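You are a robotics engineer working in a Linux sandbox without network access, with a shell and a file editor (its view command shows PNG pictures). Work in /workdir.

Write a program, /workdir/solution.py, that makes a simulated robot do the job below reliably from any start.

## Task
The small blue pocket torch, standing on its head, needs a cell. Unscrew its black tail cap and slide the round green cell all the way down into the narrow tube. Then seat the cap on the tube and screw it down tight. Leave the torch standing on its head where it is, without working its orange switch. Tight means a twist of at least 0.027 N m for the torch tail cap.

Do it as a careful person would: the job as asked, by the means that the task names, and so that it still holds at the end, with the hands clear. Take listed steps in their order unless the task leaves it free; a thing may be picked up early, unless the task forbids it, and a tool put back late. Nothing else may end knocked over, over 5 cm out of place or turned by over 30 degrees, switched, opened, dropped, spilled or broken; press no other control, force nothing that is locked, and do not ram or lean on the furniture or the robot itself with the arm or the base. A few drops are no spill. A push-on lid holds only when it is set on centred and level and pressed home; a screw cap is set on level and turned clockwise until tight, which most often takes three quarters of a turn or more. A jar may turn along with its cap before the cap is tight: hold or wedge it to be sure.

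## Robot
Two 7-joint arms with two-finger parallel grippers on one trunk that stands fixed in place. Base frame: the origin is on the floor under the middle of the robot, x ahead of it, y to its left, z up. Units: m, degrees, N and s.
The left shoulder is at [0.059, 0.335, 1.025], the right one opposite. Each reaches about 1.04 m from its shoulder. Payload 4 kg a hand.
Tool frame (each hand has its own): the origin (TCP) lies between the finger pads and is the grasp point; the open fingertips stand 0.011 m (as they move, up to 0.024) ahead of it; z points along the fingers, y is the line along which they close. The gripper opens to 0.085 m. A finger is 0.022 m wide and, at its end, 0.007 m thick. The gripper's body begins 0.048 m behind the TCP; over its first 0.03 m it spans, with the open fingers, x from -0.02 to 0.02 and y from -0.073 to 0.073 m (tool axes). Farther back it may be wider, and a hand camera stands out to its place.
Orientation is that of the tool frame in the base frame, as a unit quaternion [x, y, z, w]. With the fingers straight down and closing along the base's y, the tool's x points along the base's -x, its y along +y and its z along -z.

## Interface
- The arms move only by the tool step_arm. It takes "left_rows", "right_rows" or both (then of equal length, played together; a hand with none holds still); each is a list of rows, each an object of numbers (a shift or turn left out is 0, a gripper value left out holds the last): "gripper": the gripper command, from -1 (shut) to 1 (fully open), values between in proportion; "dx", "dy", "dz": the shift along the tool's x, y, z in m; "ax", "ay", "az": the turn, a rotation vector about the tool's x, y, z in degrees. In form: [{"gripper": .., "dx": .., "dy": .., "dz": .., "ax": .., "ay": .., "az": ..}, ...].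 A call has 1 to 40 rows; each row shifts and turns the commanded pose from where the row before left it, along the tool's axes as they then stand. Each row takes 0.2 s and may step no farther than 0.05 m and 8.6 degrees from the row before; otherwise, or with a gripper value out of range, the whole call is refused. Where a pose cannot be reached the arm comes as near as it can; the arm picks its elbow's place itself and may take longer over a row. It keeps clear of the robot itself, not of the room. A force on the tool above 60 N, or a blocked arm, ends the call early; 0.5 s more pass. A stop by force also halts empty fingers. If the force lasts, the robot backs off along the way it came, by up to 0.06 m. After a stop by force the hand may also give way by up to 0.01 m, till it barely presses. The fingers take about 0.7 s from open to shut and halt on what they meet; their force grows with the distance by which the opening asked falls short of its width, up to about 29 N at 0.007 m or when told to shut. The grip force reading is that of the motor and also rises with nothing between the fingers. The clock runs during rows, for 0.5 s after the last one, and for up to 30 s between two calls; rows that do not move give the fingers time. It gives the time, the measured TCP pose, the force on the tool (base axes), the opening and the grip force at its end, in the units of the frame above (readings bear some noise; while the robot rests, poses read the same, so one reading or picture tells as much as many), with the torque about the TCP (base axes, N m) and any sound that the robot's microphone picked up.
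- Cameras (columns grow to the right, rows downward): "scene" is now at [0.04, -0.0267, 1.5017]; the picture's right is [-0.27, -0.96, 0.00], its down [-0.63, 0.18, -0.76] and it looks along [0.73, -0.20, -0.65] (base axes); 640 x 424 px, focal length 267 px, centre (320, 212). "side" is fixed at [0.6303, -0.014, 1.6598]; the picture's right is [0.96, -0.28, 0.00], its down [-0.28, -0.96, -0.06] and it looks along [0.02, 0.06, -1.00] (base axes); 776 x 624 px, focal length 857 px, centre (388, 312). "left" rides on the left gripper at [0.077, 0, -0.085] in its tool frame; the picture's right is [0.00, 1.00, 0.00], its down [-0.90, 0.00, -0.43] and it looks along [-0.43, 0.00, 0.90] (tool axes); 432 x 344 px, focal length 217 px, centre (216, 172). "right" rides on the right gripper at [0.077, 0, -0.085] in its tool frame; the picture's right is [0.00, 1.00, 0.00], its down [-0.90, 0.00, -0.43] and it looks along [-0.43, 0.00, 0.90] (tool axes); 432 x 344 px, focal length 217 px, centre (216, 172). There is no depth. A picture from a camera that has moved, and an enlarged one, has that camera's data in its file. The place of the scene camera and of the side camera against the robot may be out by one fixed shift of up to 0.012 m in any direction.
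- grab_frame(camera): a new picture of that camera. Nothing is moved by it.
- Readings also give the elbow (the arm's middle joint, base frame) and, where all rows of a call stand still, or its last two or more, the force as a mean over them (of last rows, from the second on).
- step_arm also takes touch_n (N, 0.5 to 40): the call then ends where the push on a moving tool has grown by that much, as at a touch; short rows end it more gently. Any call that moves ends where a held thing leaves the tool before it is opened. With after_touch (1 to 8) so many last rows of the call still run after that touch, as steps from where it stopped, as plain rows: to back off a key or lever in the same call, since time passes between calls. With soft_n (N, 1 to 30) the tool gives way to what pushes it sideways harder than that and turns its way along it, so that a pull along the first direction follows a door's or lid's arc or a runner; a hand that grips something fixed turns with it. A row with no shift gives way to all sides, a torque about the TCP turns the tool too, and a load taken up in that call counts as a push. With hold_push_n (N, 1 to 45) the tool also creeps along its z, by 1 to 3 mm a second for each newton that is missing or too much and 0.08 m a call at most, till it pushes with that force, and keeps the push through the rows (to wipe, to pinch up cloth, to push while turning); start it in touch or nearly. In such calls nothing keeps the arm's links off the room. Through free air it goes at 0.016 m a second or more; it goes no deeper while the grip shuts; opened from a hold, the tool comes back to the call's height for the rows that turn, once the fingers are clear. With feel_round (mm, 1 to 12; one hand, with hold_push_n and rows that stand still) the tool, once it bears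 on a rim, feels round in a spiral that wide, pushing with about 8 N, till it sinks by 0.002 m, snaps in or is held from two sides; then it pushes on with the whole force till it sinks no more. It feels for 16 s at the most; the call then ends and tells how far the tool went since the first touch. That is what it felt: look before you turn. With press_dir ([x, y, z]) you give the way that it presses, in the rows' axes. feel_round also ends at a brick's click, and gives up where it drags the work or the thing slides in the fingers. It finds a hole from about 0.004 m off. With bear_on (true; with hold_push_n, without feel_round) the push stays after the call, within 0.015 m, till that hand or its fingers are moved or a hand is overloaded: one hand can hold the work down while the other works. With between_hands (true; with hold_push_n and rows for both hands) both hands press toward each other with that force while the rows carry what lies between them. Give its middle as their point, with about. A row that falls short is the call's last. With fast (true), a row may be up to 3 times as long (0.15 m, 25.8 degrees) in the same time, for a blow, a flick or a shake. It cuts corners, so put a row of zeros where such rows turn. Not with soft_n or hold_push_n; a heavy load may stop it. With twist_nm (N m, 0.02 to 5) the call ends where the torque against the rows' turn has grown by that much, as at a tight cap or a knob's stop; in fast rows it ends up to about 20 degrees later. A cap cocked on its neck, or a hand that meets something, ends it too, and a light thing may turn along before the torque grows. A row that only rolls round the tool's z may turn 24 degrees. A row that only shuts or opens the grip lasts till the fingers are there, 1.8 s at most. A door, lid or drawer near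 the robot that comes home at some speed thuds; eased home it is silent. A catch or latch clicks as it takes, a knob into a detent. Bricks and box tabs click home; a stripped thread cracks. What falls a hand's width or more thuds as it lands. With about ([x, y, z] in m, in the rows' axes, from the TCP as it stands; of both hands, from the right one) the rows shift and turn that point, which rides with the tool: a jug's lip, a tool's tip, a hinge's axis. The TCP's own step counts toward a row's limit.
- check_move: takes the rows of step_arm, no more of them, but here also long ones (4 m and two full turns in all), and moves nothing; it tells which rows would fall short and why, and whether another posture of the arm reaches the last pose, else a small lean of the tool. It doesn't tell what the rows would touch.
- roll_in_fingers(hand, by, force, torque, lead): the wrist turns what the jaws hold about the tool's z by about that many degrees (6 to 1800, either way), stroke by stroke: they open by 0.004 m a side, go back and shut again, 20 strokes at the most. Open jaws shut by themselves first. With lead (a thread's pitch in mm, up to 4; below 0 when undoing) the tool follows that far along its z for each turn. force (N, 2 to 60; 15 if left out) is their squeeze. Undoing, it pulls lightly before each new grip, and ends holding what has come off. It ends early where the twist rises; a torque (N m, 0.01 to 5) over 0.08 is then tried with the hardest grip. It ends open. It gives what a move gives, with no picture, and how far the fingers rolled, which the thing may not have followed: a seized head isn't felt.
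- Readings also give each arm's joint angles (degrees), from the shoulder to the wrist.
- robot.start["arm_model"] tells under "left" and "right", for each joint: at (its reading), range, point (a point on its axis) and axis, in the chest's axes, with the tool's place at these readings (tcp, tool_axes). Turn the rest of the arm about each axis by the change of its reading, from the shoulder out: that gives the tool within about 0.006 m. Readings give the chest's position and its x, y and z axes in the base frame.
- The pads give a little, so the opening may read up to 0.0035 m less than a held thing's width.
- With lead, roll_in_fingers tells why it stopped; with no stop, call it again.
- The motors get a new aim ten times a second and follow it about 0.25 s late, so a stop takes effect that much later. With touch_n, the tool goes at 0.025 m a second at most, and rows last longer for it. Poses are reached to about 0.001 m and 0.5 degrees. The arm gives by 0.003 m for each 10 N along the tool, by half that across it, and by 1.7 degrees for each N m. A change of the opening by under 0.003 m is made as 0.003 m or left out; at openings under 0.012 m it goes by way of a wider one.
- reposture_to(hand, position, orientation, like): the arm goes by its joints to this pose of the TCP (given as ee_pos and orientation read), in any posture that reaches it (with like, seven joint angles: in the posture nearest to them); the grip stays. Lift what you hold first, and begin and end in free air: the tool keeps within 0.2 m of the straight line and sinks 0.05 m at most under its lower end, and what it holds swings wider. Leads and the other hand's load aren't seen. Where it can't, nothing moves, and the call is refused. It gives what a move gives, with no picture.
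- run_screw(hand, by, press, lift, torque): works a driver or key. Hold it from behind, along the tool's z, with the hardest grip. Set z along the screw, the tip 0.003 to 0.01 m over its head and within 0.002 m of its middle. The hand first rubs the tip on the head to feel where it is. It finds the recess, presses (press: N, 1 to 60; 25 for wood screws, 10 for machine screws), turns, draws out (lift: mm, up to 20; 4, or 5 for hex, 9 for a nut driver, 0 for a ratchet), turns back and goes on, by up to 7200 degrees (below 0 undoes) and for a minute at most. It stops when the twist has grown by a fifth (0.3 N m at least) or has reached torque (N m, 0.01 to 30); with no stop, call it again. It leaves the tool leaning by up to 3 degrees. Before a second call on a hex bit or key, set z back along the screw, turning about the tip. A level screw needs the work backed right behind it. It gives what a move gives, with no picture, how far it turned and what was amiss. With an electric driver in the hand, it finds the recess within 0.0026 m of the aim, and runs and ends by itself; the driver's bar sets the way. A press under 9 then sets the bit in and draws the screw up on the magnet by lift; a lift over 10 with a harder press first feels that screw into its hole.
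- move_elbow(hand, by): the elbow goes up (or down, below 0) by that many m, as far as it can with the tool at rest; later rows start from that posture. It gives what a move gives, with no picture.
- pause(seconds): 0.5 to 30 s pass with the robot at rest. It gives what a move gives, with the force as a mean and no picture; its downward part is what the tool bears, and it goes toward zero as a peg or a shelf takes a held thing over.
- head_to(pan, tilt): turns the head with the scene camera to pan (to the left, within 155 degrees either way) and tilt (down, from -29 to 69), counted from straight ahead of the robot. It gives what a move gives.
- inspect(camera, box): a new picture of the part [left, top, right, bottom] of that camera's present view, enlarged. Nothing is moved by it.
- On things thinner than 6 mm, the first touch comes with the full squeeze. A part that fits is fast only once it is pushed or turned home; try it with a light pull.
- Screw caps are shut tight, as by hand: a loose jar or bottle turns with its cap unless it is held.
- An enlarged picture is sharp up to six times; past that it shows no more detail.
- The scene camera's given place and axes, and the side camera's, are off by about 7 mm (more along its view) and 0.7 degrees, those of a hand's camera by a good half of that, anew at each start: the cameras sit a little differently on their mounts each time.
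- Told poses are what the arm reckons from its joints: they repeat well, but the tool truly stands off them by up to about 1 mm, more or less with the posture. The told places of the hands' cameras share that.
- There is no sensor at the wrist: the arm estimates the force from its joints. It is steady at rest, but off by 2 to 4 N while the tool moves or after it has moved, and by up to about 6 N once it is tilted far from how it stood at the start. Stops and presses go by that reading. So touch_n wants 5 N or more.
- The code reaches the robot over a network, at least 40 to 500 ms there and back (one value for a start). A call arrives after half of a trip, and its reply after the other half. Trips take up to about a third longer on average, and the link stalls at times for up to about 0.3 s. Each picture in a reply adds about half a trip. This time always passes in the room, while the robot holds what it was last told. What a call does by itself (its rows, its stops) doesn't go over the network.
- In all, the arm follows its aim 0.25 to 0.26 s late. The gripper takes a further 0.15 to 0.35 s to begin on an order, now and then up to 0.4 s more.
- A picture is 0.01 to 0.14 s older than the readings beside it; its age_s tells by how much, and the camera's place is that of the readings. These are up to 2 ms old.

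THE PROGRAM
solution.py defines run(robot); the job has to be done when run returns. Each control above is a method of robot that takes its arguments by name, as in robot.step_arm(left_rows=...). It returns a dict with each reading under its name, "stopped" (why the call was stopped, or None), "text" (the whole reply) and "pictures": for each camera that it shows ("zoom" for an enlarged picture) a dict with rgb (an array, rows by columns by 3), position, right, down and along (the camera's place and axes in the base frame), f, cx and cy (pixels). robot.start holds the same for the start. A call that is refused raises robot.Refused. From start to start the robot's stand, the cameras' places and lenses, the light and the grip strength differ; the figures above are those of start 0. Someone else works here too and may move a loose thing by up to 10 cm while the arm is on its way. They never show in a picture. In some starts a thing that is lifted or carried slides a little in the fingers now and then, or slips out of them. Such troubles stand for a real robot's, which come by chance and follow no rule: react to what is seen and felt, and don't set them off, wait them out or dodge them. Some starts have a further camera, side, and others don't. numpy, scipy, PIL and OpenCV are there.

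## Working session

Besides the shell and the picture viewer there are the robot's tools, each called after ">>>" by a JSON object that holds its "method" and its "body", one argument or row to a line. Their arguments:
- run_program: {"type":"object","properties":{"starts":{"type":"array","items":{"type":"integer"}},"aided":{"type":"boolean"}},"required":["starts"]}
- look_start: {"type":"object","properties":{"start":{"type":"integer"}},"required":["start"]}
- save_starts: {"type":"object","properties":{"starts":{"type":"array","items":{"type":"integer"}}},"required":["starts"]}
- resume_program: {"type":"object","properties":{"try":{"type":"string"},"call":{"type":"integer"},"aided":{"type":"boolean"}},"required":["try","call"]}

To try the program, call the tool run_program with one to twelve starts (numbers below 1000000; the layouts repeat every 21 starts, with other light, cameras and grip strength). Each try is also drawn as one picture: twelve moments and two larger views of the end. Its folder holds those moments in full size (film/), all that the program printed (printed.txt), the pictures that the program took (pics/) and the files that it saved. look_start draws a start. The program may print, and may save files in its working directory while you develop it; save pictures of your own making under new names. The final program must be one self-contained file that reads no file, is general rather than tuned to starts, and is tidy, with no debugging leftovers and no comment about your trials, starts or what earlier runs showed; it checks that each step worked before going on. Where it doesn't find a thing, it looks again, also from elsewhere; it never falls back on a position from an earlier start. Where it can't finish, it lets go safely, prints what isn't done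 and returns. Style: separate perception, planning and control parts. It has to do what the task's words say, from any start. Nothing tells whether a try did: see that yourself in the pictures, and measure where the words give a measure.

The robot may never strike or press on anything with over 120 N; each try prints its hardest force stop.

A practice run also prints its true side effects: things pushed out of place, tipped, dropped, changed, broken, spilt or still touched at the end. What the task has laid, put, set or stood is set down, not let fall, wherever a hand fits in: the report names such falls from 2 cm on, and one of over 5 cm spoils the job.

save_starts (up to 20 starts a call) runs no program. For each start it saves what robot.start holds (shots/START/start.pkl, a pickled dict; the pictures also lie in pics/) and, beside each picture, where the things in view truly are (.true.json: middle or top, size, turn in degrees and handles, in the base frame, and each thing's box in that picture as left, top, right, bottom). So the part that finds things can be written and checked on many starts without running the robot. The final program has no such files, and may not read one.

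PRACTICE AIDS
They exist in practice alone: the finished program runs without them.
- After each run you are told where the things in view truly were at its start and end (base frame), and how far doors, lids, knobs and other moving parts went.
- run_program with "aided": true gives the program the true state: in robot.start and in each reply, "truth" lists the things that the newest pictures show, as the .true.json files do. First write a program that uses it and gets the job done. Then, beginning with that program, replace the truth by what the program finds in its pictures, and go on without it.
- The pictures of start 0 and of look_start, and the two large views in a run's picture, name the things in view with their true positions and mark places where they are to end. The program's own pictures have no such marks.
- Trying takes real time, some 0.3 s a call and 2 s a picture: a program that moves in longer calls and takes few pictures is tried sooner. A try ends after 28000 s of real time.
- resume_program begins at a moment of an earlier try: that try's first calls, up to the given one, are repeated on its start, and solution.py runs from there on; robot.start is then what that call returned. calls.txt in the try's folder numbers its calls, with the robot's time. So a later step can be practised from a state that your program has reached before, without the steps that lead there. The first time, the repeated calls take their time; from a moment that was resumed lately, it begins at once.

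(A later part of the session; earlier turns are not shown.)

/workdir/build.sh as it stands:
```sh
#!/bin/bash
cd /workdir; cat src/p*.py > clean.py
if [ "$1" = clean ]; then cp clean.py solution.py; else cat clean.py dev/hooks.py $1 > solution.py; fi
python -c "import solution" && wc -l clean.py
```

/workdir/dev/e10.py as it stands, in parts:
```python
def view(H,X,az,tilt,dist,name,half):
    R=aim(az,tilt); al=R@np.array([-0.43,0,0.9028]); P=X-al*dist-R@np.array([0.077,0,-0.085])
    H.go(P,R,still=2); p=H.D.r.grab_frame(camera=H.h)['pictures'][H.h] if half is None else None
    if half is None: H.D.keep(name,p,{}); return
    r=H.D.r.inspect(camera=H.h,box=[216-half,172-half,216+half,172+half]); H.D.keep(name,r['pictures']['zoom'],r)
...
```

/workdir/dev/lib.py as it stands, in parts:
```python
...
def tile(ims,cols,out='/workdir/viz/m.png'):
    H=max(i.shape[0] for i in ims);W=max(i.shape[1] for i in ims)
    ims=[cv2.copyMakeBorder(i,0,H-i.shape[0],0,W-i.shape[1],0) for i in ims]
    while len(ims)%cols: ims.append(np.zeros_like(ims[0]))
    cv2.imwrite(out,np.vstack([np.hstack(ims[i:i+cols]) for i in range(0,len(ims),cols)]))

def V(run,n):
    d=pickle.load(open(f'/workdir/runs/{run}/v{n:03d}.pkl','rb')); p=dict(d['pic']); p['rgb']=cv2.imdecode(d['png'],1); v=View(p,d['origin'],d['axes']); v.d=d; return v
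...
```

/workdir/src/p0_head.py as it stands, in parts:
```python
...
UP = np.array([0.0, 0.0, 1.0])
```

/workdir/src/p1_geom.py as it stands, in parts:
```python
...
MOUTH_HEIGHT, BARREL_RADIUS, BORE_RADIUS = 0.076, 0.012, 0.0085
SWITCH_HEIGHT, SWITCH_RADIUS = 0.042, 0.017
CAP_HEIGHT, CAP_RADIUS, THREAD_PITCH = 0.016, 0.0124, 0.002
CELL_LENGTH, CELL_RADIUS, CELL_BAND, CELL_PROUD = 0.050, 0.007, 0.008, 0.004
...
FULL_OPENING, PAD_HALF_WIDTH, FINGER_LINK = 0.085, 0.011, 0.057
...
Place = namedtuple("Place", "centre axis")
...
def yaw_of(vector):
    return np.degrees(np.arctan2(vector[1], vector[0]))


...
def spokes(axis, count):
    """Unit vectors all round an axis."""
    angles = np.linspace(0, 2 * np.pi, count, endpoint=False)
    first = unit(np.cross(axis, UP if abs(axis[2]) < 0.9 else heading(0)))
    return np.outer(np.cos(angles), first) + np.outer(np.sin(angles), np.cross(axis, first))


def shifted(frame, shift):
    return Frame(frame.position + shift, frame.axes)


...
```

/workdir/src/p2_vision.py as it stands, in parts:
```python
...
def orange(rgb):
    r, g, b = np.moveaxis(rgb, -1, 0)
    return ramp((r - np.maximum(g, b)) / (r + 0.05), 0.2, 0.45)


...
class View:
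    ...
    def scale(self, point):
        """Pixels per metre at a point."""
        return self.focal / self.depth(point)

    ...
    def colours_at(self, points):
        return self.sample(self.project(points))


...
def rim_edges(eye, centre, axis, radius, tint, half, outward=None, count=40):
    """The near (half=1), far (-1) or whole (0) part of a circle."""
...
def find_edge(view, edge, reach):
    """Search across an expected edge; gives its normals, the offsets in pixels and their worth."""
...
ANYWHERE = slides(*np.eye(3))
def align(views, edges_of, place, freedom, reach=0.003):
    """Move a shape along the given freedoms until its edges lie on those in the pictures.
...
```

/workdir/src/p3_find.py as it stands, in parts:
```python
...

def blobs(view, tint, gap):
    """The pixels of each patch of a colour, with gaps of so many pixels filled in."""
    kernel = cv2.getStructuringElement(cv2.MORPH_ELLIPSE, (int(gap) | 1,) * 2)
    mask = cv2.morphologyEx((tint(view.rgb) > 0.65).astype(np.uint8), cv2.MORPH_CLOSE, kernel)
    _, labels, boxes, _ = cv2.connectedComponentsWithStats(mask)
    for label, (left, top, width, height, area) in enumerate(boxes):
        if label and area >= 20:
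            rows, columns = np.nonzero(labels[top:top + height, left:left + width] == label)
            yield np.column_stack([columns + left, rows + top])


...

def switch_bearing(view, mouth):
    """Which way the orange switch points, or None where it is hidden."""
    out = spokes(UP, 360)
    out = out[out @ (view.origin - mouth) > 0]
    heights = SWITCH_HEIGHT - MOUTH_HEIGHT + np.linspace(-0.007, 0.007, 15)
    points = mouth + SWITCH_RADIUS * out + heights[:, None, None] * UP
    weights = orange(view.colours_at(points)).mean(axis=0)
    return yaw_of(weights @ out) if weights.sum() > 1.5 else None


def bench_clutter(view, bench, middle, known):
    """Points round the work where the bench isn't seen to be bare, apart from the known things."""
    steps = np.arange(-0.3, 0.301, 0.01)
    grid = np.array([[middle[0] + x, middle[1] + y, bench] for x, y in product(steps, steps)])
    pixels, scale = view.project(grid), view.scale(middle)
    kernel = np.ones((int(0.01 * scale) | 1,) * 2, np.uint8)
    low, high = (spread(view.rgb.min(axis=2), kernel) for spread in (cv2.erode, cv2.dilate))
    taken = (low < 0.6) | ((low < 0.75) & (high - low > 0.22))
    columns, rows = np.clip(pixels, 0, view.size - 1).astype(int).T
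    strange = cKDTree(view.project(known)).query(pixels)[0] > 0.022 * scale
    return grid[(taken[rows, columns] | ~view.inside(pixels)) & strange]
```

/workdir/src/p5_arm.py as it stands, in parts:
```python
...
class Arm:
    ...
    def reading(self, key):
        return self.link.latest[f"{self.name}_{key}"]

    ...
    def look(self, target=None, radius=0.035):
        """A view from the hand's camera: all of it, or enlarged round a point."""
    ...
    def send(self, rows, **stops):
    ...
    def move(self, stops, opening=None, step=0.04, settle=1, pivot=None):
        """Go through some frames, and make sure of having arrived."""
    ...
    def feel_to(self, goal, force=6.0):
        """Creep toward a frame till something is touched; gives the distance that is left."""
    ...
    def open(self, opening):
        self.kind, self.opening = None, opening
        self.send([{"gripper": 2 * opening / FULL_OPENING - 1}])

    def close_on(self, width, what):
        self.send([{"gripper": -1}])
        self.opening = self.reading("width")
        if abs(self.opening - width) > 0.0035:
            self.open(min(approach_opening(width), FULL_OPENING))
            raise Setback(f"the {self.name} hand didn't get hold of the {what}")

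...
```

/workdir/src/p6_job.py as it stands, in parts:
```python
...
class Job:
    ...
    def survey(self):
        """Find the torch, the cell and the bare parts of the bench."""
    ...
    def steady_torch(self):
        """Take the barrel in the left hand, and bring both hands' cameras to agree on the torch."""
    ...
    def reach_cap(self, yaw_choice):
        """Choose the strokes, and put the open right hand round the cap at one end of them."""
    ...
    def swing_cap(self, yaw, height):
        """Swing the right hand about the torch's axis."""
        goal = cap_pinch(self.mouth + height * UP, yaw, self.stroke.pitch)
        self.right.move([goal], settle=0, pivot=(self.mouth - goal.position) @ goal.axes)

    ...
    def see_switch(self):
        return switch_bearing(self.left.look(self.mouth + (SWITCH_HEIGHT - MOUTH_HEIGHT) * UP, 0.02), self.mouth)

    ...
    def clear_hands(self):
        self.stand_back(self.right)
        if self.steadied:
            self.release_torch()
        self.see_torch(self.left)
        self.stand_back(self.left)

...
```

View /workdir/viz/m.png

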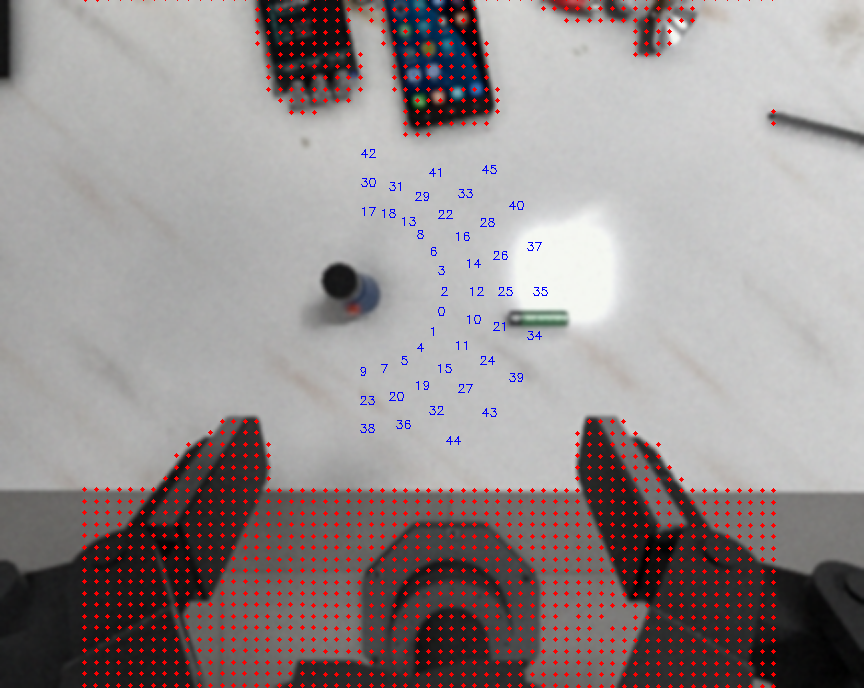

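```bash
cd /workdir; python - <<'E'
s=open('src/p3_find.py').read()
s=s.replace('''def blobs(view, tint, gap):''','''def blobs(view, tint, gap):''').replace("(tint(view.rgb) > 0.65)","(tint(view.rgb) > (0.3 if tint is green else 0.65))")
open('src/p3_find.py','w').write(s)
E
cat > dev/s1.py <<'E'
def scenario(robot):
    J=Job(robot); J.survey(); J.steady_torch(); arm=J.right
    arm.feel_to(J.reach_cap("high")); _,low,high=J.stroke
    for mode in ('weak','full'):
        if mode=='weak':
            arm.send([{"gripper":2*0.0228/FULL_OPENING-1}])
        else: arm.close_on(2*CAP_RADIUS,'cap')
        print(mode,arm.reading('width'),arm.reading('gripper_force'),J.left.reading('gripper_force'))
        for k in range(7):
            J.swing_cap(high-9*k,0)
            v=arm.look(J.mouth+0.016*UP,0.018); b=J.see_switch()
            print('STEP',mode,k,v.n,b,arm.reading('width'))
        arm.open(0.034); J.swing_cap(high,0)
    arm.move([shifted(arm.frame,0.03*UP)]); J.clear_hands()
E
./build.sh dev/s1.py
```

```text
1382 clean.py
```

>>> {"method": "run_program", "body": {
  "starts": [3,1,2,6],
  "aided": true
}}

```text
start 3: the program ran to its end; ended at 91 s after 83 calls; force stops 0; side effects: none; picture: runs/019_start3/film.png
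truly, at the start (base frame, m): pocket torch middle [0.73, 0.1, 0.798], turned -90.0 degrees; rechargeable cell middle [0.71, -0.05, 0.767], turned 90.0 degrees; pocket torch tube top [0.73, 0.1, 0.79], turned -90.0 degrees; torch tail cap middle [0.73, 0.1, 0.844], turned -90.0 degrees; pocket torch switch middle [0.715, 0.1, 0.802], slid to -0.0 (shut 0.0, open 0.006)
truly, at the end (base frame, m): pocket torch middle [0.73, 0.101, 0.798], turned -114.0 degrees; rechargeable cell middle [0.71, -0.05, 0.767], turned 90.0 degrees; pocket torch tube top [0.73, 0.101, 0.79], turned -114.0 degrees; torch tail cap middle [0.73, 0.101, 0.844], turned -113.0 degrees; pocket torch switch middle [0.716, 0.107, 0.802], slid to -0.0 (shut 0.0, open 0.006); stylus middle [0.87, -0.301, 0.764], turned 75.0 degrees; torch reflector middle [0.961, -0.157, 0.777], turned -58.0 degrees; cell tester sliding contact middle [0.94, 0.495, 0.79], slid to 0.0 (shut 0.0, open 0.012); treble knob middle [0.899, 0.152, 0.771], turned to 50.0 degrees (shut -135.0, open 135.0); cell tester middle [0.96, 0.455, 0.776], turned -90.0 degrees; bass knob middle [0.904, 0.133, 0.771], turned to -0.0 degrees (shut -135.0, open 135.0); black lamp wire middle [0.989, -0.137, 0.782]; sponge middle [0.72, 0.7, 0.776]; red clip jaw middle [0.98, -0.079, 0.767], turned to -0.0 degrees (shut 0.0, open 14.0); yellow lamp wire middle [0.995, -0.147, 0.779]; red clip middle [0.979, -0.079, 0.764], turned 164.0 degrees
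truly, parts that move: pocket torch switch slides from 0 (shut) to 6 (open) mm: -0 at the start, -0 to -0 on the way, -0 at the end; volume knob turns from 0 (shut) to 270 (open) degrees: 70 at the start, 70 to 70 on the way, 70 at the end; bass knob turns from -135 (shut) to 135 (open) degrees: -0 at the start, -0 to -0 on the way, -0 at the end; treble knob turns from -135 (shut) to 135 (open) degrees: 50 at the start, 50 to 50 on the way, 50 at the end; red clip jaw turns from 0 (shut) to 14 (open) degrees: -0 at the start, -0 to -0 on the way, -0 at the end; small black clip jaw turns from 0 (shut) to 14 (open) degrees: -0 at the start, -0 to -0 on the way, -0 at the end; cell tester sliding contact slides from 0 (shut) to 12 (open) mm: 0 at the start, 0 to 0 on the way, 0 at the end
0 setbacks;   90.6 clear_hands() -> None elbows 1.37 1.38 q7 111.0 67.4 v40 cpu0.4

start 1: the program ran to its end; ended at 84 s after 83 calls; force stops 0; side effects: none; picture: runs/019_start1/film.png
truly, at the start (base frame, m): pocket torch middle [0.68, 0.1, 0.798], turned -90.0 degrees; rechargeable cell middle [0.66, -0.05, 0.767], turned 90.0 degrees; pocket torch tube top [0.68, 0.1, 0.79], turned -90.0 degrees; torch tail cap middle [0.68, 0.1, 0.844], turned -90.0 degrees; pocket torch switch middle [0.665, 0.1, 0.802], slid to -0.0 (shut 0.0, open 0.006)
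truly, at the end (base frame, m): pocket torch middle [0.68, 0.101, 0.798], turned -113.0 degrees; rechargeable cell middle [0.66, -0.05, 0.767], turned 90.0 degrees; pocket torch tube top [0.68, 0.101, 0.79], turned -113.0 degrees; torch tail cap middle [0.68, 0.101, 0.844], turned -113.0 degrees; pocket torch switch middle [0.666, 0.107, 0.802], slid to -0.0 (shut 0.0, open 0.006); stylus middle [0.82, -0.301, 0.764], turned 75.0 degrees; torch reflector middle [0.911, -0.157, 0.777], turned -58.0 degrees; cell tester sliding contact middle [0.89, 0.495, 0.79], slid to 0.0 (shut 0.0, open 0.012); treble knob middle [0.849, 0.152, 0.771], turned to 50.0 degrees (shut -135.0, open 135.0); cell tester middle [0.91, 0.455, 0.776], turned -90.0 degrees; bass knob middle [0.854, 0.133, 0.771], turned to -0.0 degrees (shut -135.0, open 135.0); black lamp wire middle [0.939, -0.137, 0.782]; sponge middle [0.67, 0.7, 0.776]; red clip jaw middle [0.93, -0.079, 0.767], turned to -0.0 degrees (shut 0.0, open 14.0); yellow lamp wire middle [0.945, -0.147, 0.779]; red clip middle [0.929, -0.079, 0.764], turned 164.0 degrees
truly, parts that move: pocket torch switch slides from 0 (shut) to 6 (open) mm: -0 at the start, -0 to -0 on the way, -0 at the end; volume knob turns from 0 (shut) to 270 (open) degrees: 70 at the start, 70 to 70 on the way, 70 at the end; bass knob turns from -135 (shut) to 135 (open) degrees: -0 at the start, -0 to -0 on the way, -0 at the end; treble knob turns from -135 (shut) to 135 (open) degrees: 50 at the start, 50 to 50 on the way, 50 at the end; red clip jaw turns from 0 (shut) to 14 (open) degrees: -0 at the start, -0 to -0 on the way, -0 at the end; cell tester sliding contact slides from 0 (shut) to 12 (open) mm: 0 at the start, 0 to 0 on the way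, 0 at the end; small black clip jaw turns from 0 (shut) to 14 (open) degrees: -0 at the start, -0 to -0 on the way, -0 at the end
0 setbacks;   83.5 clear_hands() -> None elbows 1.40 1.39 q7 110.8 66.2 v40 cpu0.3

start 2: the program ran to its end; ended at 70 s after 83 calls; force stops 0; side effects: none; picture: runs/019_start2/film.png
truly, at the start (base frame, m): pocket torch middle [0.73, 0.05, 0.798], turned -90.0 degrees; rechargeable cell middle [0.71, -0.1, 0.767], turned 90.0 degrees; pocket torch tube top [0.73, 0.05, 0.79], turned -90.0 degrees; torch tail cap middle [0.73, 0.05, 0.844], turned -90.0 degrees
truly, at the end (base frame, m): pocket torch middle [0.729, 0.05, 0.798], turned -113.0 degrees; rechargeable cell middle [0.71, -0.1, 0.767], turned 90.0 degrees; pocket torch tube top [0.729, 0.05, 0.79], turned -113.0 degrees; torch tail cap middle [0.729, 0.05, 0.844], turned -113.0 degrees; pocket torch switch middle [0.716, 0.056, 0.802], slid to -0.0 (shut 0.0, open 0.006); stylus middle [0.87, -0.351, 0.764], turned 75.0 degrees; torch reflector middle [0.961, -0.207, 0.777], turned -58.0 degrees; cell tester sliding contact middle [0.94, 0.445, 0.79], slid to 0.0 (shut 0.0, open 0.012); treble knob middle [0.899, 0.102, 0.771], turned to 50.0 degrees (shut -135.0, open 135.0); cell tester middle [0.96, 0.405, 0.776], turned -90.0 degrees; bass knob middle [0.904, 0.083, 0.771], turned to -0.0 degrees (shut -135.0, open 135.0); black lamp wire middle [0.989, -0.187, 0.782]; red clip jaw middle [0.98, -0.129, 0.767], turned to -0.0 degrees (shut 0.0, open 14.0); yellow lamp wire middle [0.995, -0.197, 0.779]; sponge middle [0.72, 0.65, 0.776]; red lamp wire middle [0.998, -0.2, 0.781]
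truly, parts that move: pocket torch switch slides from 0 (shut) to 6 (open) mm: -0 at the start, -0 to -0 on the way, -0 at the end; volume knob turns from 0 (shut) to 270 (open) degrees: 70 at the start, 70 to 70 on the way, 70 at the end; bass knob turns from -135 (shut) to 135 (open) degrees: -0 at the start, -0 to -0 on the way, -0 at the end; treble knob turns from -135 (shut) to 135 (open) degrees: 50 at the start, 50 to 50 on the way, 50 at the end; red clip jaw turns from 0 (shut) to 14 (open) degrees: -0 at the start, -0 to -0 on the way, -0 at the end; cell tester sliding contact slides from 0 (shut) to 12 (open) mm: 0 at the start, 0 to 0 on the way, 0 at the end
0 setbacks;   70.0 clear_hands() -> None elbows 1.39 1.37 q7 103.9 68.4 v40 cpu0.2

start 6: the program ran to its end; ended at 102 s after 86 calls; force stops 0; side effects: none; picture: runs/019_start6/film.png
truly, at the start (base frame, m): pocket torch middle [0.73, 0.1, 0.798], turned -90.0 degrees; rechargeable cell middle [0.71, -0.05, 0.767], turned 90.0 degrees; pocket torch tube top [0.73, 0.1, 0.79], turned -90.0 degrees; torch tail cap middle [0.73, 0.1, 0.844], turned -90.0 degrees
truly, at the end (base frame, m): pocket torch middle [0.729, 0.103, 0.798], turned -113.0 degrees; rechargeable cell middle [0.71, -0.05, 0.767], turned 90.0 degrees; pocket torch tube top [0.729, 0.103, 0.79], turned -113.0 degrees; torch tail cap middle [0.729, 0.103, 0.844], turned -108.0 degrees; pocket torch switch middle [0.716, 0.109, 0.802], slid to -0.0 (shut 0.0, open 0.006); stylus middle [0.87, -0.301, 0.764], turned 75.0 degrees; torch reflector middle [0.961, -0.157, 0.777], turned -58.0 degrees; cell tester sliding contact middle [0.94, 0.495, 0.79], slid to 0.0 (shut 0.0, open 0.012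); treble knob middle [0.899, 0.152, 0.771], turned to 50.0 degrees (shut -135.0, open 135.0); cell tester middle [0.96, 0.455, 0.776], turned -90.0 degrees; bass knob middle [0.904, 0.133, 0.771], turned to -0.0 degrees (shut -135.0, open 135.0); black lamp wire middle [0.989, -0.137, 0.782]; sponge middle [0.72, 0.7, 0.776]; red clip jaw middle [0.98, -0.079, 0.767], turned to -0.0 degrees (shut 0.0, open 14.0); yellow lamp wire middle [0.995, -0.147, 0.779]; red lamp wire middle [0.998, -0.15, 0.781]
truly, parts that move: pocket torch switch slides from 0 (shut) to 6 (open) mm: -0 at the start, -0 to -0 on the way, -0 at the end; volume knob turns from 0 (shut) to 270 (open) degrees: 70 at the start, 70 to 70 on the way, 70 at the end; bass knob turns from -135 (shut) to 135 (open) degrees: -0 at the start, -0 to -0 on the way, -0 at the end; treble knob turns from -135 (shut) to 135 (open) degrees: 50 at the start, 50 to 50 on the way, 50 at the end; red clip jaw turns from 0 (shut) to 14 (open) degrees: -0 at the start, -0 to -0 on the way, -0 at the end; cell tester sliding contact slides from 0 (shut) to 12 (open) mm: 0 at the start, 0 to 0 on the way, 0 at the end
0 setbacks;  101.5 clear_hands() -> None elbows 1.38 1.38 q7 108.1 69.3 v41 cpu0.3
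```

```bash
cd /workdir; for s in 3 6; do cut -c1-170 runs/019_start$s/log.txt | grep -v calibrate; done; cd dev; cat > d2.py <<'E'
from lib import *
ims=[]
for r,ns in (('019_start3',(12,13,14,15,18,19)),('019_start6',(13,14,19,20,37,38))):
  for n in ns:
    v=V(r,n); im=cv2.imdecode(v.d['png'],1)[...,::-1]; ims.append((255*(im/255.)**0.6).astype(np.uint8))
tile(ims,4)
E
python d2.py
```

```text
   2.3  search_torch() -> [749.8 109.7 817.9]  v3 cpu0.2
   8.4  see_torch(right) -> 0.02753 [730.9 100.4 835.5] q0.83 T [730. 100. 798.] y-90.0 t0 v4 cpu0.3
  12.9  study(right cell [707.8 -58.  766.5]) -> True [711.3 -52.5 766.5] ax(y-90 t90.0) T [710. -50. 767.] y90.0 t0 v6 cpu0.2
  12.9 survey() -> None elbows 1.39 1.30 q7 143.4 -17.6 v6 cpu1.0
  22.3  see_torch(left) -> 0.001392 [729.6  99.9 835.7] q0.88 T [730. 100. 798.] y-90.0 t0 v7 cpu0.3
  24.7  see_torch(left) -> 0.0003275 [729.5 100.1 835.5] q0.94 T [730. 100. 798.] y-90.0 t0 v8 cpu0.2
  26.7  see_torch(left) -> 0.0001356 [729.4 100.2 835.5] q0.86 T [730. 100. 798.] y-90.0 t0 v9 cpu0.2
  28.9  see_torch(left) -> 0.0001249 [729.2 100.2 835.6] q0.76 T [730. 100. 798.] y-90.0 t0 v10 cpu0.2
  33.4  see_torch(right) -> 0.002088 [731.2 100.8 835.1] q0.61 T [730. 100. 798.] y-90.0 t0 v11 cpu0.3
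  33.4 steady_torch() -> None elbows 1.10 1.24 q7 144.5 54.9 v11 cpu1.3
  37.0 reach_cap(high) -> F[729.8  95.8 863. ] [75. 75. 30.] Stroke(pitch=30, low=0, high=75) v11 cpu0.0
  39.2 feel_to(F[729.8  95.8 863. ] [75. 75. 30.]) -> 0  v11 cpu0.0
weak 0.0247 17.5 37.8
  41.8 see_switch() -> None T -90.0 cap -90.0 Tz -0.16 0.01 v13 cpu0.0
STEP weak 0 12 None 0.0247
  43.9 see_switch() -> None T -90.0 cap -90.0 Tz -0.21 0.16 v15 cpu0.0
STEP weak 1 14 None 0.0251
  46.0 see_switch() -> None T -90.0 cap -91.0 Tz -0.27 0.18 v17 cpu0.0
STEP weak 2 16 None 0.0247
  48.1 see_switch() -> None T -91.0 cap -91.0 Tz -0.62 0.19 v19 cpu0.0
STEP weak 3 18 None 0.0251
  50.3 see_switch() -> 154.5 T -91.0 cap -91.0 Tz -0.61 0.26 v21 cpu0.0
STEP weak 4 20 154.49416883527144 0.0247
  52.4 see_switch() -> 159.9 T -91.0 cap -91.0 Tz -0.44 0.11 v23 cpu0.0
STEP weak 5 22 159.88921890260661 0.0247
  54.6 see_switch() -> 151.3 T -91.0 cap -91.0 Tz -0.42 0.14 v25 cpu0.0
STEP weak 6 24 151.28102567326098 0.0251
full 0.0247 38.2 37.4
  61.7 see_switch() -> 148.9 T -90.0 cap -90.0 Tz -0.48 0.02 v27 cpu0.0
STEP full 0 26 148.94967269559874 0.0247
  63.8 see_switch() -> 146.6 T -98.0 cap -98.0 Tz -0.47 0.48 v29 cpu0.0
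STEP full 1 28 146.64768017433596 0.0247
  65.9 see_switch() -> 141.7 T -108.0 cap -108.0 Tz -0.15 0.05 v31 cpu0.0
STEP full 2 30 141.71798192490488 0.0247
  68.1 see_switch() -> 139.6 T -112.0 cap -112.0 Tz -0.59 0.18 v33 cpu0.0
STEP full 3 32 139.60780550652885 0.0251
  70.1 see_switch() -> 140.4 T -112.0 cap -113.0 Tz -0.64 0.33 v35 cpu0.0
STEP full 4 34 140.36981661477466 0.0247
  72.3 see_switch() -> 142.4 T -114.0 cap -114.0 Tz -0.51 0.41 v37 cpu0.0
STEP full 5 36 142.35964732081715 0.0247
  74.4 see_switch() -> 148.1 T -114.0 cap -115.0 Tz -0.38 0.13 v39 cpu0.0
STEP full 6 38 148.05013859888876 0.0251
  87.0  release_torch() -> None  v39 cpu0.0
  87.0  see_torch(left) -> 0.0004936 [731.6 101.  835.1] q0.87 T [730. 101. 798.] y-114.0 t0 v40 cpu0.3
  90.6 clear_hands() -> None elbows 1.37 1.38 q7 111.0 67.4 v40 cpu0.4
   2.5  search_torch() -> [740.4  92.1 807.7]  v3 cpu0.3
   9.0  see_torch(right) -> 0.03224 [731.2  99.2 837.8] q0.68 T [730. 100. 798.] y-90.0 t0 v4 cpu0.3
  11.6  see_torch(right) -> 0.001278 [731.7  99.6 836.7] q0.84 T [730. 100. 798.] y-90.0 t0 v5 cpu0.3
  16.3  study(right cell [709.9 -55.  767.7]) -> True [711.1 -50.6 767.7] ax(y-90 t90.0) T [710. -50. 767.] y90.0 t0 v7 cpu0.2
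  16.3 survey() -> None elbows 1.41 1.29 q7 133.6 -16.6 v7 cpu1.4
  26.4  see_torch(left) -> 0.001449 [730.6  99.  835.9] q0.88 T [730. 100. 798.] y-90.0 t0 v8 cpu0.2
  28.6  see_torch(left) -> 0.0003569 [730.7  99.2 835.6] q0.94 T [730. 100. 798.] y-90.0 t0 v9 cpu0.2
  30.8  see_torch(left) -> 0.0001484 [730.6  99.2 835.5] q0.89 T [730. 100. 798.] y-90.0 t0 v10 cpu0.3
  33.3  see_torch(left) -> 9.435e-05 [730.6  99.1 835.4] q0.78 T [730. 100. 798.] y-90.0 t0 v11 cpu0.2
  38.2  see_torch(right) -> 0.0009091 [731.3  98.7 835.7] q0.59 T [730. 100. 798.] y-90.0 t0 v12 cpu0.3
  38.2 steady_torch() -> None elbows 1.10 1.23 q7 144.3 62.8 v12 cpu1.3
  42.0 reach_cap(high) -> F[730.   93.7 863.7] [75. 75. 30.] Stroke(pitch=30, low=0, high=75) v12 cpu0.1
  44.3 feel_to(F[730.   93.7 863.7] [75. 75. 30.]) -> 0  v12 cpu0.0
weak 0.0248 17.3 40.9
  47.0 see_switch() -> 146.7 T -90.0 cap -90.0 Tz 0.24 0.15 v14 cpu0.0
STEP weak 0 13 146.6597125850296 0.0248
  49.4 see_switch() -> 147.5 T -90.0 cap -90.0 Tz 0.04 0.31 v16 cpu0.0
STEP weak 1 15 147.52240500634585 0.0253
  51.8 see_switch() -> 145.8 T -90.0 cap -91.0 Tz -0.01 0.39 v18 cpu0.0
STEP weak 2 17 145.75963411757746 0.0248
  54.2 see_switch() -> None T -90.0 cap -91.0 Tz 0.07 0.43 v20 cpu0.0
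STEP weak 3 19 None 0.0253
  56.6 see_switch() -> None T -90.0 cap -90.0 Tz 0.11 0.39 v22 cpu0.0
STEP weak 4 21 None 0.0253
  59.0 see_switch() -> None T -90.0 cap -90.0 Tz -0.05 0.27 v24 cpu0.0
STEP weak 5 23 None 0.0248
  61.4 see_switch() -> None T -90.0 cap -90.0 Tz 0.02 0.32 v26 cpu0.0
STEP weak 6 25 None 0.0253
full 0.0248 40.9 41.0
  69.6 see_switch() -> None T -90.0 cap -90.0 Tz 0.18 0.22 v28 cpu0.0
STEP full 0 27 None 0.0248
  72.1 see_switch() -> 143 T -98.0 cap -98.0 Tz -0.09 0.43 v30 cpu0.0
STEP full 1 29 143.0380663180544 0.0248
  74.5 see_switch() -> 141.3 T -108.0 cap -108.0 Tz 0.23 0.36 v32 cpu0.0
STEP full 2 31 141.25337067799072 0.0248
  76.9 see_switch() -> 139.4 T -111.0 cap -111.0 Tz -0.27 0.45 v34 cpu0.0
STEP full 3 33 139.3816181087804 0.0253
  79.3 see_switch() -> 141.8 T -112.0 cap -113.0 Tz -0.26 0.61 v36 cpu0.0
STEP full 4 35 141.7569620200715 0.0248
  81.7 see_switch() -> 142.7 T -114.0 cap -114.0 Tz -0.39 0.84 v38 cpu0.0
STEP full 5 37 142.68153257140318 0.0248
  84.2 see_switch() -> 147.2 T -114.0 cap -114.0 Tz -0.28 0.48 v40 cpu0.0
STEP full 6 39 147.17238213191558 0.0253
  97.7  release_torch() -> None  v40 cpu0.0
  97.7  see_torch(left) -> 0.002508 [730.9 101.1 836.4] q0.85 T [729. 103. 798.] y-113.0 t0 v41 cpu0.2
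 101.5 clear_hands() -> None elbows 1.38 1.38 q7 108.1 69.3 v41 cpu0.3
```

View /workdir/viz/m.png

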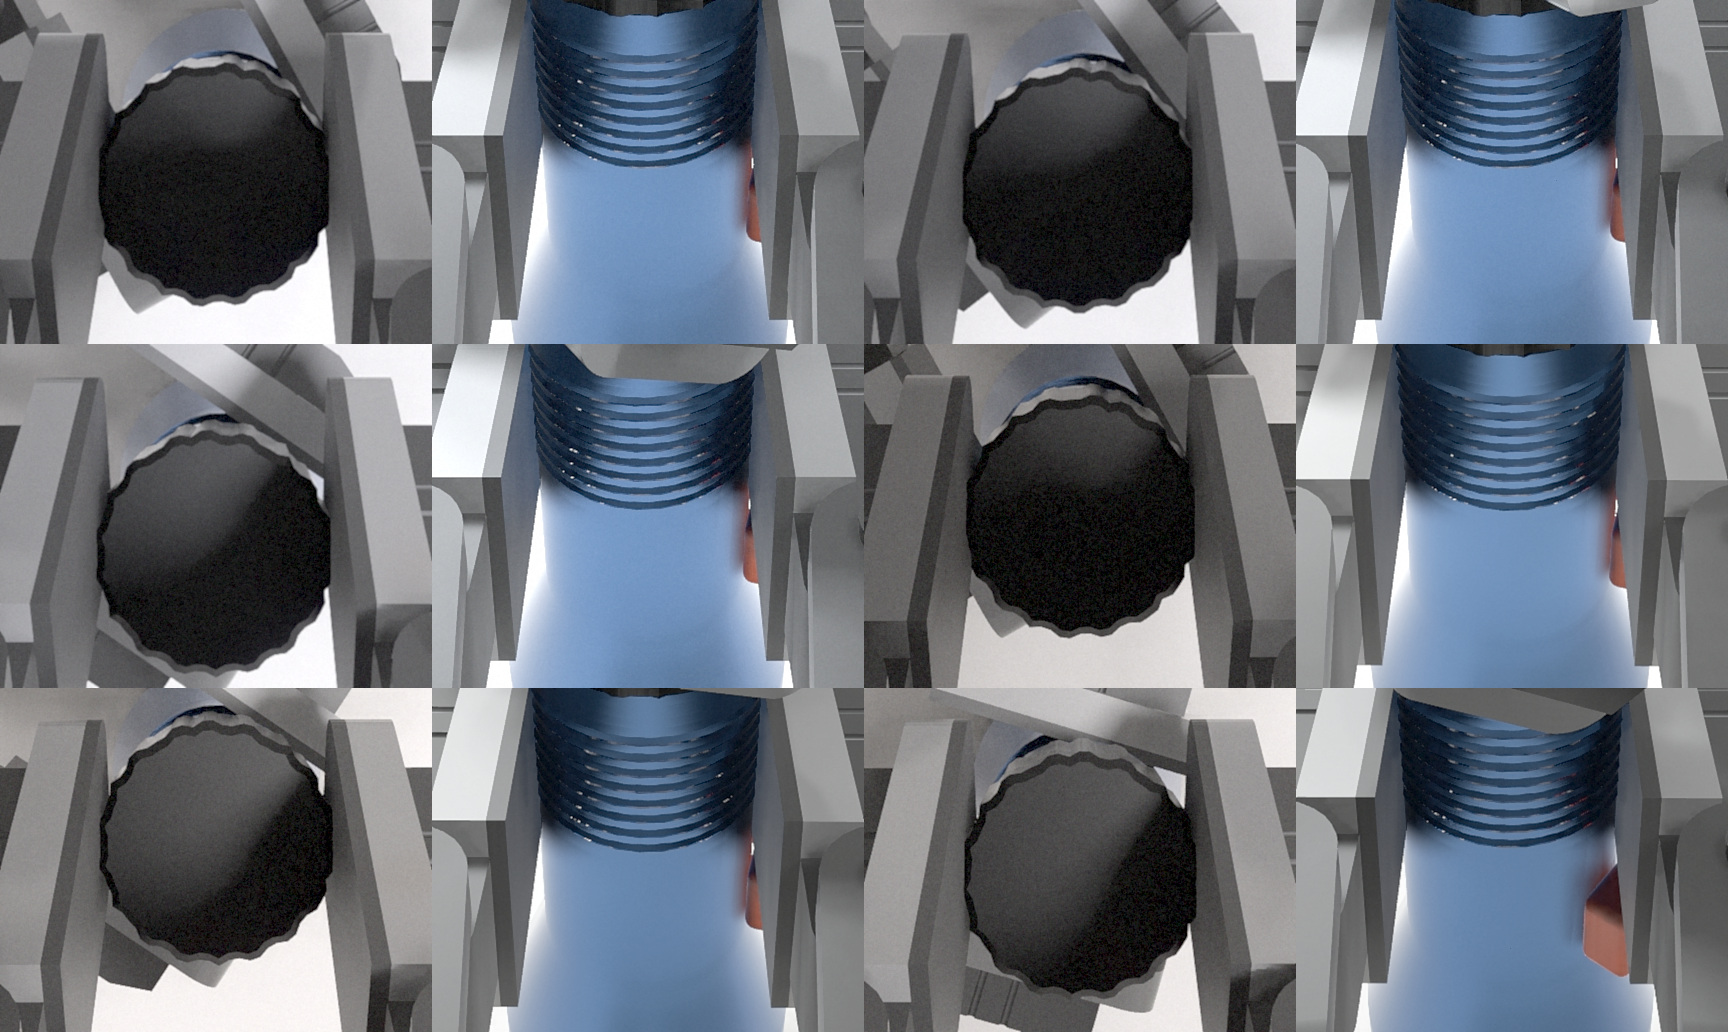

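```bash
cd /workdir; python - <<'E'
s=open('src/p3_find.py').read()
old=s[s.index("def switch_bearing"):s.index("def bench_clutter")]
new='''def flute_phase(view, top):
    """How the cap is turned, up to a whole number of flutes, from the scalloped rim of its top."""
    rim = rim_edges(view.origin, top, UP, CAP_RADIUS - 0.0002, black, 0, count=200)[0]
    _, offsets, worth = find_edge(view, rim, 0.0015)
    angles = np.arctan2(rim.outward[:, 1], rim.outward[:, 0])
    terms = np.column_stack([wave(k * angles) for k in (CAP_FLUTES, 1, 0) for wave in (np.cos, np.sin)])
    weights = worth
    for _ in range(8):
        fit = np.linalg.lstsq(terms * weights[:, None], offsets * weights, rcond=1e-3)[0]
        weights = worth / np.hypot(1, (offsets - terms @ fit) / (0.0001 * view.scale(top)))
    return yaw_of(fit) / CAP_FLUTES, np.hypot(*fit[:2])/view.scale(top)


def switch_share(view, mouth):
    """How many degrees of the way round the barrel look orange at the switch's height."""
    out = spokes(UP, 360)
    out = out[out @ (view.origin - mouth) > 0]
    heights = SWITCH_HEIGHT - MOUTH_HEIGHT + np.linspace(-0.007, 0.007, 15)
    points = mouth + SWITCH_RADIUS * out + heights[:, None, None] * UP
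    return float(orange(view.colours_at(points)).mean(axis=0).sum())


'''
open('src/p3_find.py','w').write(s.replace(old,new))
s=open('src/p1_geom.py').read()
s=s.replace("CAP_HEIGHT, CAP_RADIUS, THREAD_PITCH = 0.016, 0.0124, 0.002","CAP_HEIGHT, CAP_RADIUS, CAP_FLUTES, THREAD_PITCH = 0.016, 0.0124, 20, 0.002")
open('src/p1_geom.py','w').write(s)
E
cd dev; cat > d2.py <<'E'
from lib import *
import lib,re
G=flute_phase.__globals__
for s in (3,1,2,6):
  r=f'019_start{s}'; ns=[int(l.split()[3]) for l in open(f'../runs/{r}/log.txt') if l.startswith('STEP')]
  vs=[V(r,n) for n in ns]
  if s==3:
    for N in range(14,27):
      G['CAP_FLUTES']=N; print(N,np.mean([flute_phase(v,v.d['mouth']+0.016*UP)[1] for v in vs])*1000)
    G['CAP_FLUTES']=20
  print(s,[f"{flute_phase(v,v.d['mouth']+0.016*UP)[0]:.1f}/{flute_phase(v,v.d['mouth']+0.016*UP)[1]*1000:.2f}/{v.d['truth']['torch tail cap']['yaw']:.0f}" for v in vs])
  print('  ',[f"{switch_share(V(r,n+1),vs[0].d['mouth']):.1f}" for n in ns])
E
python d2.py
```

```text
14 0.10720968738297551
15 0.11694845767381251
16 0.1340597278250649
17 0.14481887663191878
18 0.1064435115924626
19 0.09486053668346016
20 0.10533691175849906
21 0.07177900395644095
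22 0.1053182618673389
23 0.0894425047194627
24 0.06239170198750235
25 0.0750917886388585
26 0.07527909959781129
3 ['-3.7/0.12/-90', '-8.1/0.13/-90', '-5.3/0.12/-91', '-5.6/0.02/-91', '-0.4/0.08/-91', '-2.0/0.10/-91', '6.1/0.08/-91', '-5.6/0.28/-90', '1.6/0.14/-98', '-8.7/0.10/-108', '6.6/0.06/-112', '7.2/0.11/-113', '3.8/0.09/-114', '8.1/0.05/-115']
   ['1.3', '1.1', '1.1', '1.1', '1.8', '2.5', '1.8', '1.9', '4.6', '8.0', '8.5', '9.5', '10.6', '12.2']
1 ['-2.3/0.20/-90', '-2.3/0.08/-91', '-4.6/0.11/-91', '2.8/0.12/-91', '-1.3/0.06/-91', '-5.5/0.22/-91', '-3.9/0.15/-91', '-2.1/0.20/-90', '-6.2/0.02/-98', '3.7/0.08/-108', '-7.4/0.08/-113', '8.9/0.20/-113', '-8.2/0.15/-114', '-7.0/0.20/-114']
   ['1.6', '1.0', '1.6', '2.4', '1.8', '1.7', '1.4', '1.5', '4.9', '10.7', '12.3', '11.2', '11.0', '10.5']
2 ['-6.9/0.05/-90', '-6.2/0.13/-90', '-8.5/0.08/-91', '-5.5/0.03/-99', '-3.0/0.13/-108', '7.4/0.09/-112', '5.8/0.12/-112', '-6.5/0.11/-111', '-4.7/0.04/-113', '3.0/0.05/-113', '-2.0/0.22/-113', '-2.8/0.08/-113', '6.5/0.18/-114', '7.7/0.23/-114']
   ['1.5', '1.4', '0.7', '2.1', '5.6', '10.0', '9.3', '9.3', '10.2', '9.1', '10.1', '10.4', '10.9', '11.0']
6 ['-3.3/0.10/-90', '-4.0/0.25/-90', '-3.7/0.13/-91', '-3.9/0.22/-91', '8.9/0.24/-90', '-2.3/0.09/-90', '-4.6/0.21/-90', '-2.4/0.19/-90', '-7.9/0.09/-98', '3.6/0.10/-108', '1.0/0.05/-111', '-2.4/0.07/-113', '4.5/0.04/-114', '2.7/0.03/-114']
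   ['1.7', '1.7', '1.5', '1.2', '1.3', '1.1', '1.0', '1.0', '4.0', '8.1', '9.6', '10.4', '11.2', '12.9']
```

```bash
cd /workdir; for s in 2 1; do cut -c1-170 runs/019_start$s/log.txt | grep -v calibrate | sed -n '6,42p' | grep -v STEP; done; cd dev; cat > d2.py <<'E'
from lib import *
ims=[]
for s in (3,1,2,6):
  r=f'019_start{s}'; ns=[int(l.split()[3]) for l in open(f'../runs/{r}/log.txt') if l.startswith('STEP')]
  for n in ns[0:7:2]:
    v=V(r,n); top=v.d['mouth']+0.016*UP
    pl,q=align([v],lambda p,e:rim_edges(e,p.centre,UP,CAP_RADIUS-0.0002,black,0,count=120),Place(top,UP),ANYWHERE,0.002); print((pl.centre-top)*1000,q)
    a=np.radians(np.arange(0,360,0.25)); rr=np.linspace(0.0135,0.0105,56)
    pts=pl.centre+rr[:,None,None]*np.c_[np.cos(a),np.sin(a),0*a][None]
    ims.append(np.clip(v.colours_at(pts)**0.5*255,0,255).astype(np.uint8)[...,::-1])
tile(ims,1)
E
python d2.py
```

```text
  20.6  see_torch(left) -> 0.000394 [728.3  49.2 835.8] q0.97 T [730.  50. 798.] y-90.0 t0 v8 cpu0.3
  22.3  see_torch(left) -> 0.0001954 [728.3  49.1 836. ] q0.89 T [730.  50. 798.] y-90.0 t0 v9 cpu0.2
  24.2  see_torch(left) -> 0.000329 [728.6  48.9 836. ] q0.80 T [730.  50. 798.] y-90.0 t0 v10 cpu0.2
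  27.8  see_torch(right) -> 0.002823 [731.   50.3 835.3] q0.58 T [730.  50. 798.] y-90.0 t0 v11 cpu0.2
  27.8 steady_torch() -> None elbows 1.09 1.24 q7 145.8 55.0 v11 cpu1.3
  30.4 reach_cap(high) -> F[729.6  45.3 863.3] [75. 75. 30.] Stroke(pitch=30, low=0, high=75) v11 cpu0.0
  32.4 feel_to(F[729.6  45.3 863.3] [75. 75. 30.]) -> 0  v11 cpu0.0
weak 0.0248 17.4 32.9
  34.6 see_switch() -> None T -90.0 cap -90.0 Tz 0.22 0.06 v13 cpu0.0
  36.0 see_switch() -> None T -90.0 cap -90.0 Tz 0.05 0.21 v15 cpu0.0
  37.3 see_switch() -> None T -91.0 cap -91.0 Tz -0.01 0.32 v17 cpu0.0
  38.5 see_switch() -> 143.8 T -99.0 cap -99.0 Tz 0.42 0.34 v19 cpu0.0
  39.8 see_switch() -> 141.7 T -108.0 cap -108.0 Tz 0.41 -0.01 v21 cpu0.0
  41.2 see_switch() -> 146.5 T -112.0 cap -112.0 Tz 0.08 0.43 v23 cpu0.0
  42.6 see_switch() -> 143.7 T -111.0 cap -112.0 Tz 0.09 0.17 v25 cpu0.0
full 0.0248 33.5 32.8
  48.2 see_switch() -> 141.9 T -111.0 cap -111.0 Tz 0.23 -0.01 v27 cpu0.0
  49.4 see_switch() -> 138.4 T -113.0 cap -113.0 Tz 0.03 0.28 v29 cpu0.0
  50.9 see_switch() -> 132.9 T -113.0 cap -113.0 Tz -0.01 0.28 v31 cpu0.0
  52.2 see_switch() -> 132.1 T -113.0 cap -113.0 Tz 0.06 0.23 v33 cpu0.0
  53.4 see_switch() -> 136.2 T -113.0 cap -113.0 Tz -0.03 0.45 v35 cpu0.0
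  54.7 see_switch() -> 139.7 T -114.0 cap -114.0 Tz -0.33 0.53 v37 cpu0.0
  56.0 see_switch() -> 141.4 T -114.0 cap -114.0 Tz -0.03 0.45 v39 cpu0.0
  23.3  see_torch(left) -> 0.0004137 [681.6 101.2 836.6] q0.95 T [680. 100. 798.] y-90.0 t0 v8 cpu0.2
  25.2  see_torch(left) -> 0.0002927 [681.5 101.5 836.7] q0.85 T [680. 100. 798.] y-90.0 t0 v9 cpu0.2
  27.4  see_torch(left) -> 0.0001578 [681.4 101.4 836.7] q0.76 T [680. 100. 798.] y-90.0 t0 v10 cpu0.2
  31.7  see_torch(right) -> 0.00325 [679.3  99.  836. ] q0.57 T [680. 100. 798.] y-90.0 t0 v11 cpu0.3
  31.7 steady_torch() -> None elbows 1.11 1.27 q7 152.6 46.2 v11 cpu1.2
  35.0 reach_cap(high) -> F[678.   93.9 863.9] [75. 75. 30.] Stroke(pitch=30, low=0, high=75) v11 cpu0.0
  37.1 feel_to(F[678.   93.9 863.9] [75. 75. 30.]) -> 0  v11 cpu0.0
weak 0.0249 17.8 40.0
  39.6 see_switch() -> 147.4 T -90.0 cap -90.0 Tz -0.09 0.14 v13 cpu0.0
  41.5 see_switch() -> None T -90.0 cap -91.0 Tz -0.32 0.34 v15 cpu0.0
  43.4 see_switch() -> 151.5 T -91.0 cap -91.0 Tz -0.33 0.36 v17 cpu0.0
  45.2 see_switch() -> 157.7 T -91.0 cap -91.0 Tz -0.3 0.5 v19 cpu0.0
  47.1 see_switch() -> 153.9 T -91.0 cap -91.0 Tz -0.13 0.39 v21 cpu0.0
  49.0 see_switch() -> 148.8 T -91.0 cap -91.0 Tz -0.19 0.69 v23 cpu0.0
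  50.8 see_switch() -> None T -91.0 cap -91.0 Tz -0.18 0.62 v25 cpu0.0
full 0.0249 39.9 39.8
  57.2 see_switch() -> None T -90.0 cap -90.0 Tz 0.0 -0.15 v27 cpu0.0
  59.1 see_switch() -> 149.1 T -98.0 cap -98.0 Tz -0.31 0.41 v29 cpu0.0
  60.9 see_switch() -> 147 T -108.0 cap -109.0 Tz -0.08 0.2 v31 cpu0.0
  62.7 see_switch() -> 145 T -113.0 cap -113.0 Tz -0.59 0.8 v33 cpu0.0
  64.6 see_switch() -> 143.1 T -113.0 cap -113.0 Tz -0.49 0.6 v35 cpu0.0
  66.4 see_switch() -> 140.5 T -113.0 cap -114.0 Tz -0.58 0.8 v37 cpu0.0
  68.3 see_switch() -> 138.8 T -114.0 cap -114.0 Tz -0.55 0.68 v39 cpu0.0
[-0.88 -0.74  1.85] 0.7122274041175842
[-0.45 -1.16  1.9 ] 0.822588324546814
[ 0.25 -2.26 11.24] 0.42429015040397644
[-2.04 -1.55  1.86] 0.7686894536018372
[0.43 0.2  1.67] 0.7398089170455933
[-0.23 -1.25  1.49] 0.7894890904426575
[-0.45 -1.8   1.41] 0.7951794862747192
[0.92 1.18 1.38] 0.7629963159561157
[-0.41  0.25  2.66] 0.805392861366272
[-0.62 -0.9   3.03] 0.7559406161308289
[-0.43 -0.74  2.59] 0.7949295043945312
[-1.16 -0.29  2.89] 0.7526267766952515
[-0.24  0.57  2.63] 0.7134040594100952
[0.21 0.15 2.7 ] 0.7914999723434448
[2.26 2.25 2.31] 0.6196559071540833
[1.21 0.35 2.77] 0.740401029586792
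```

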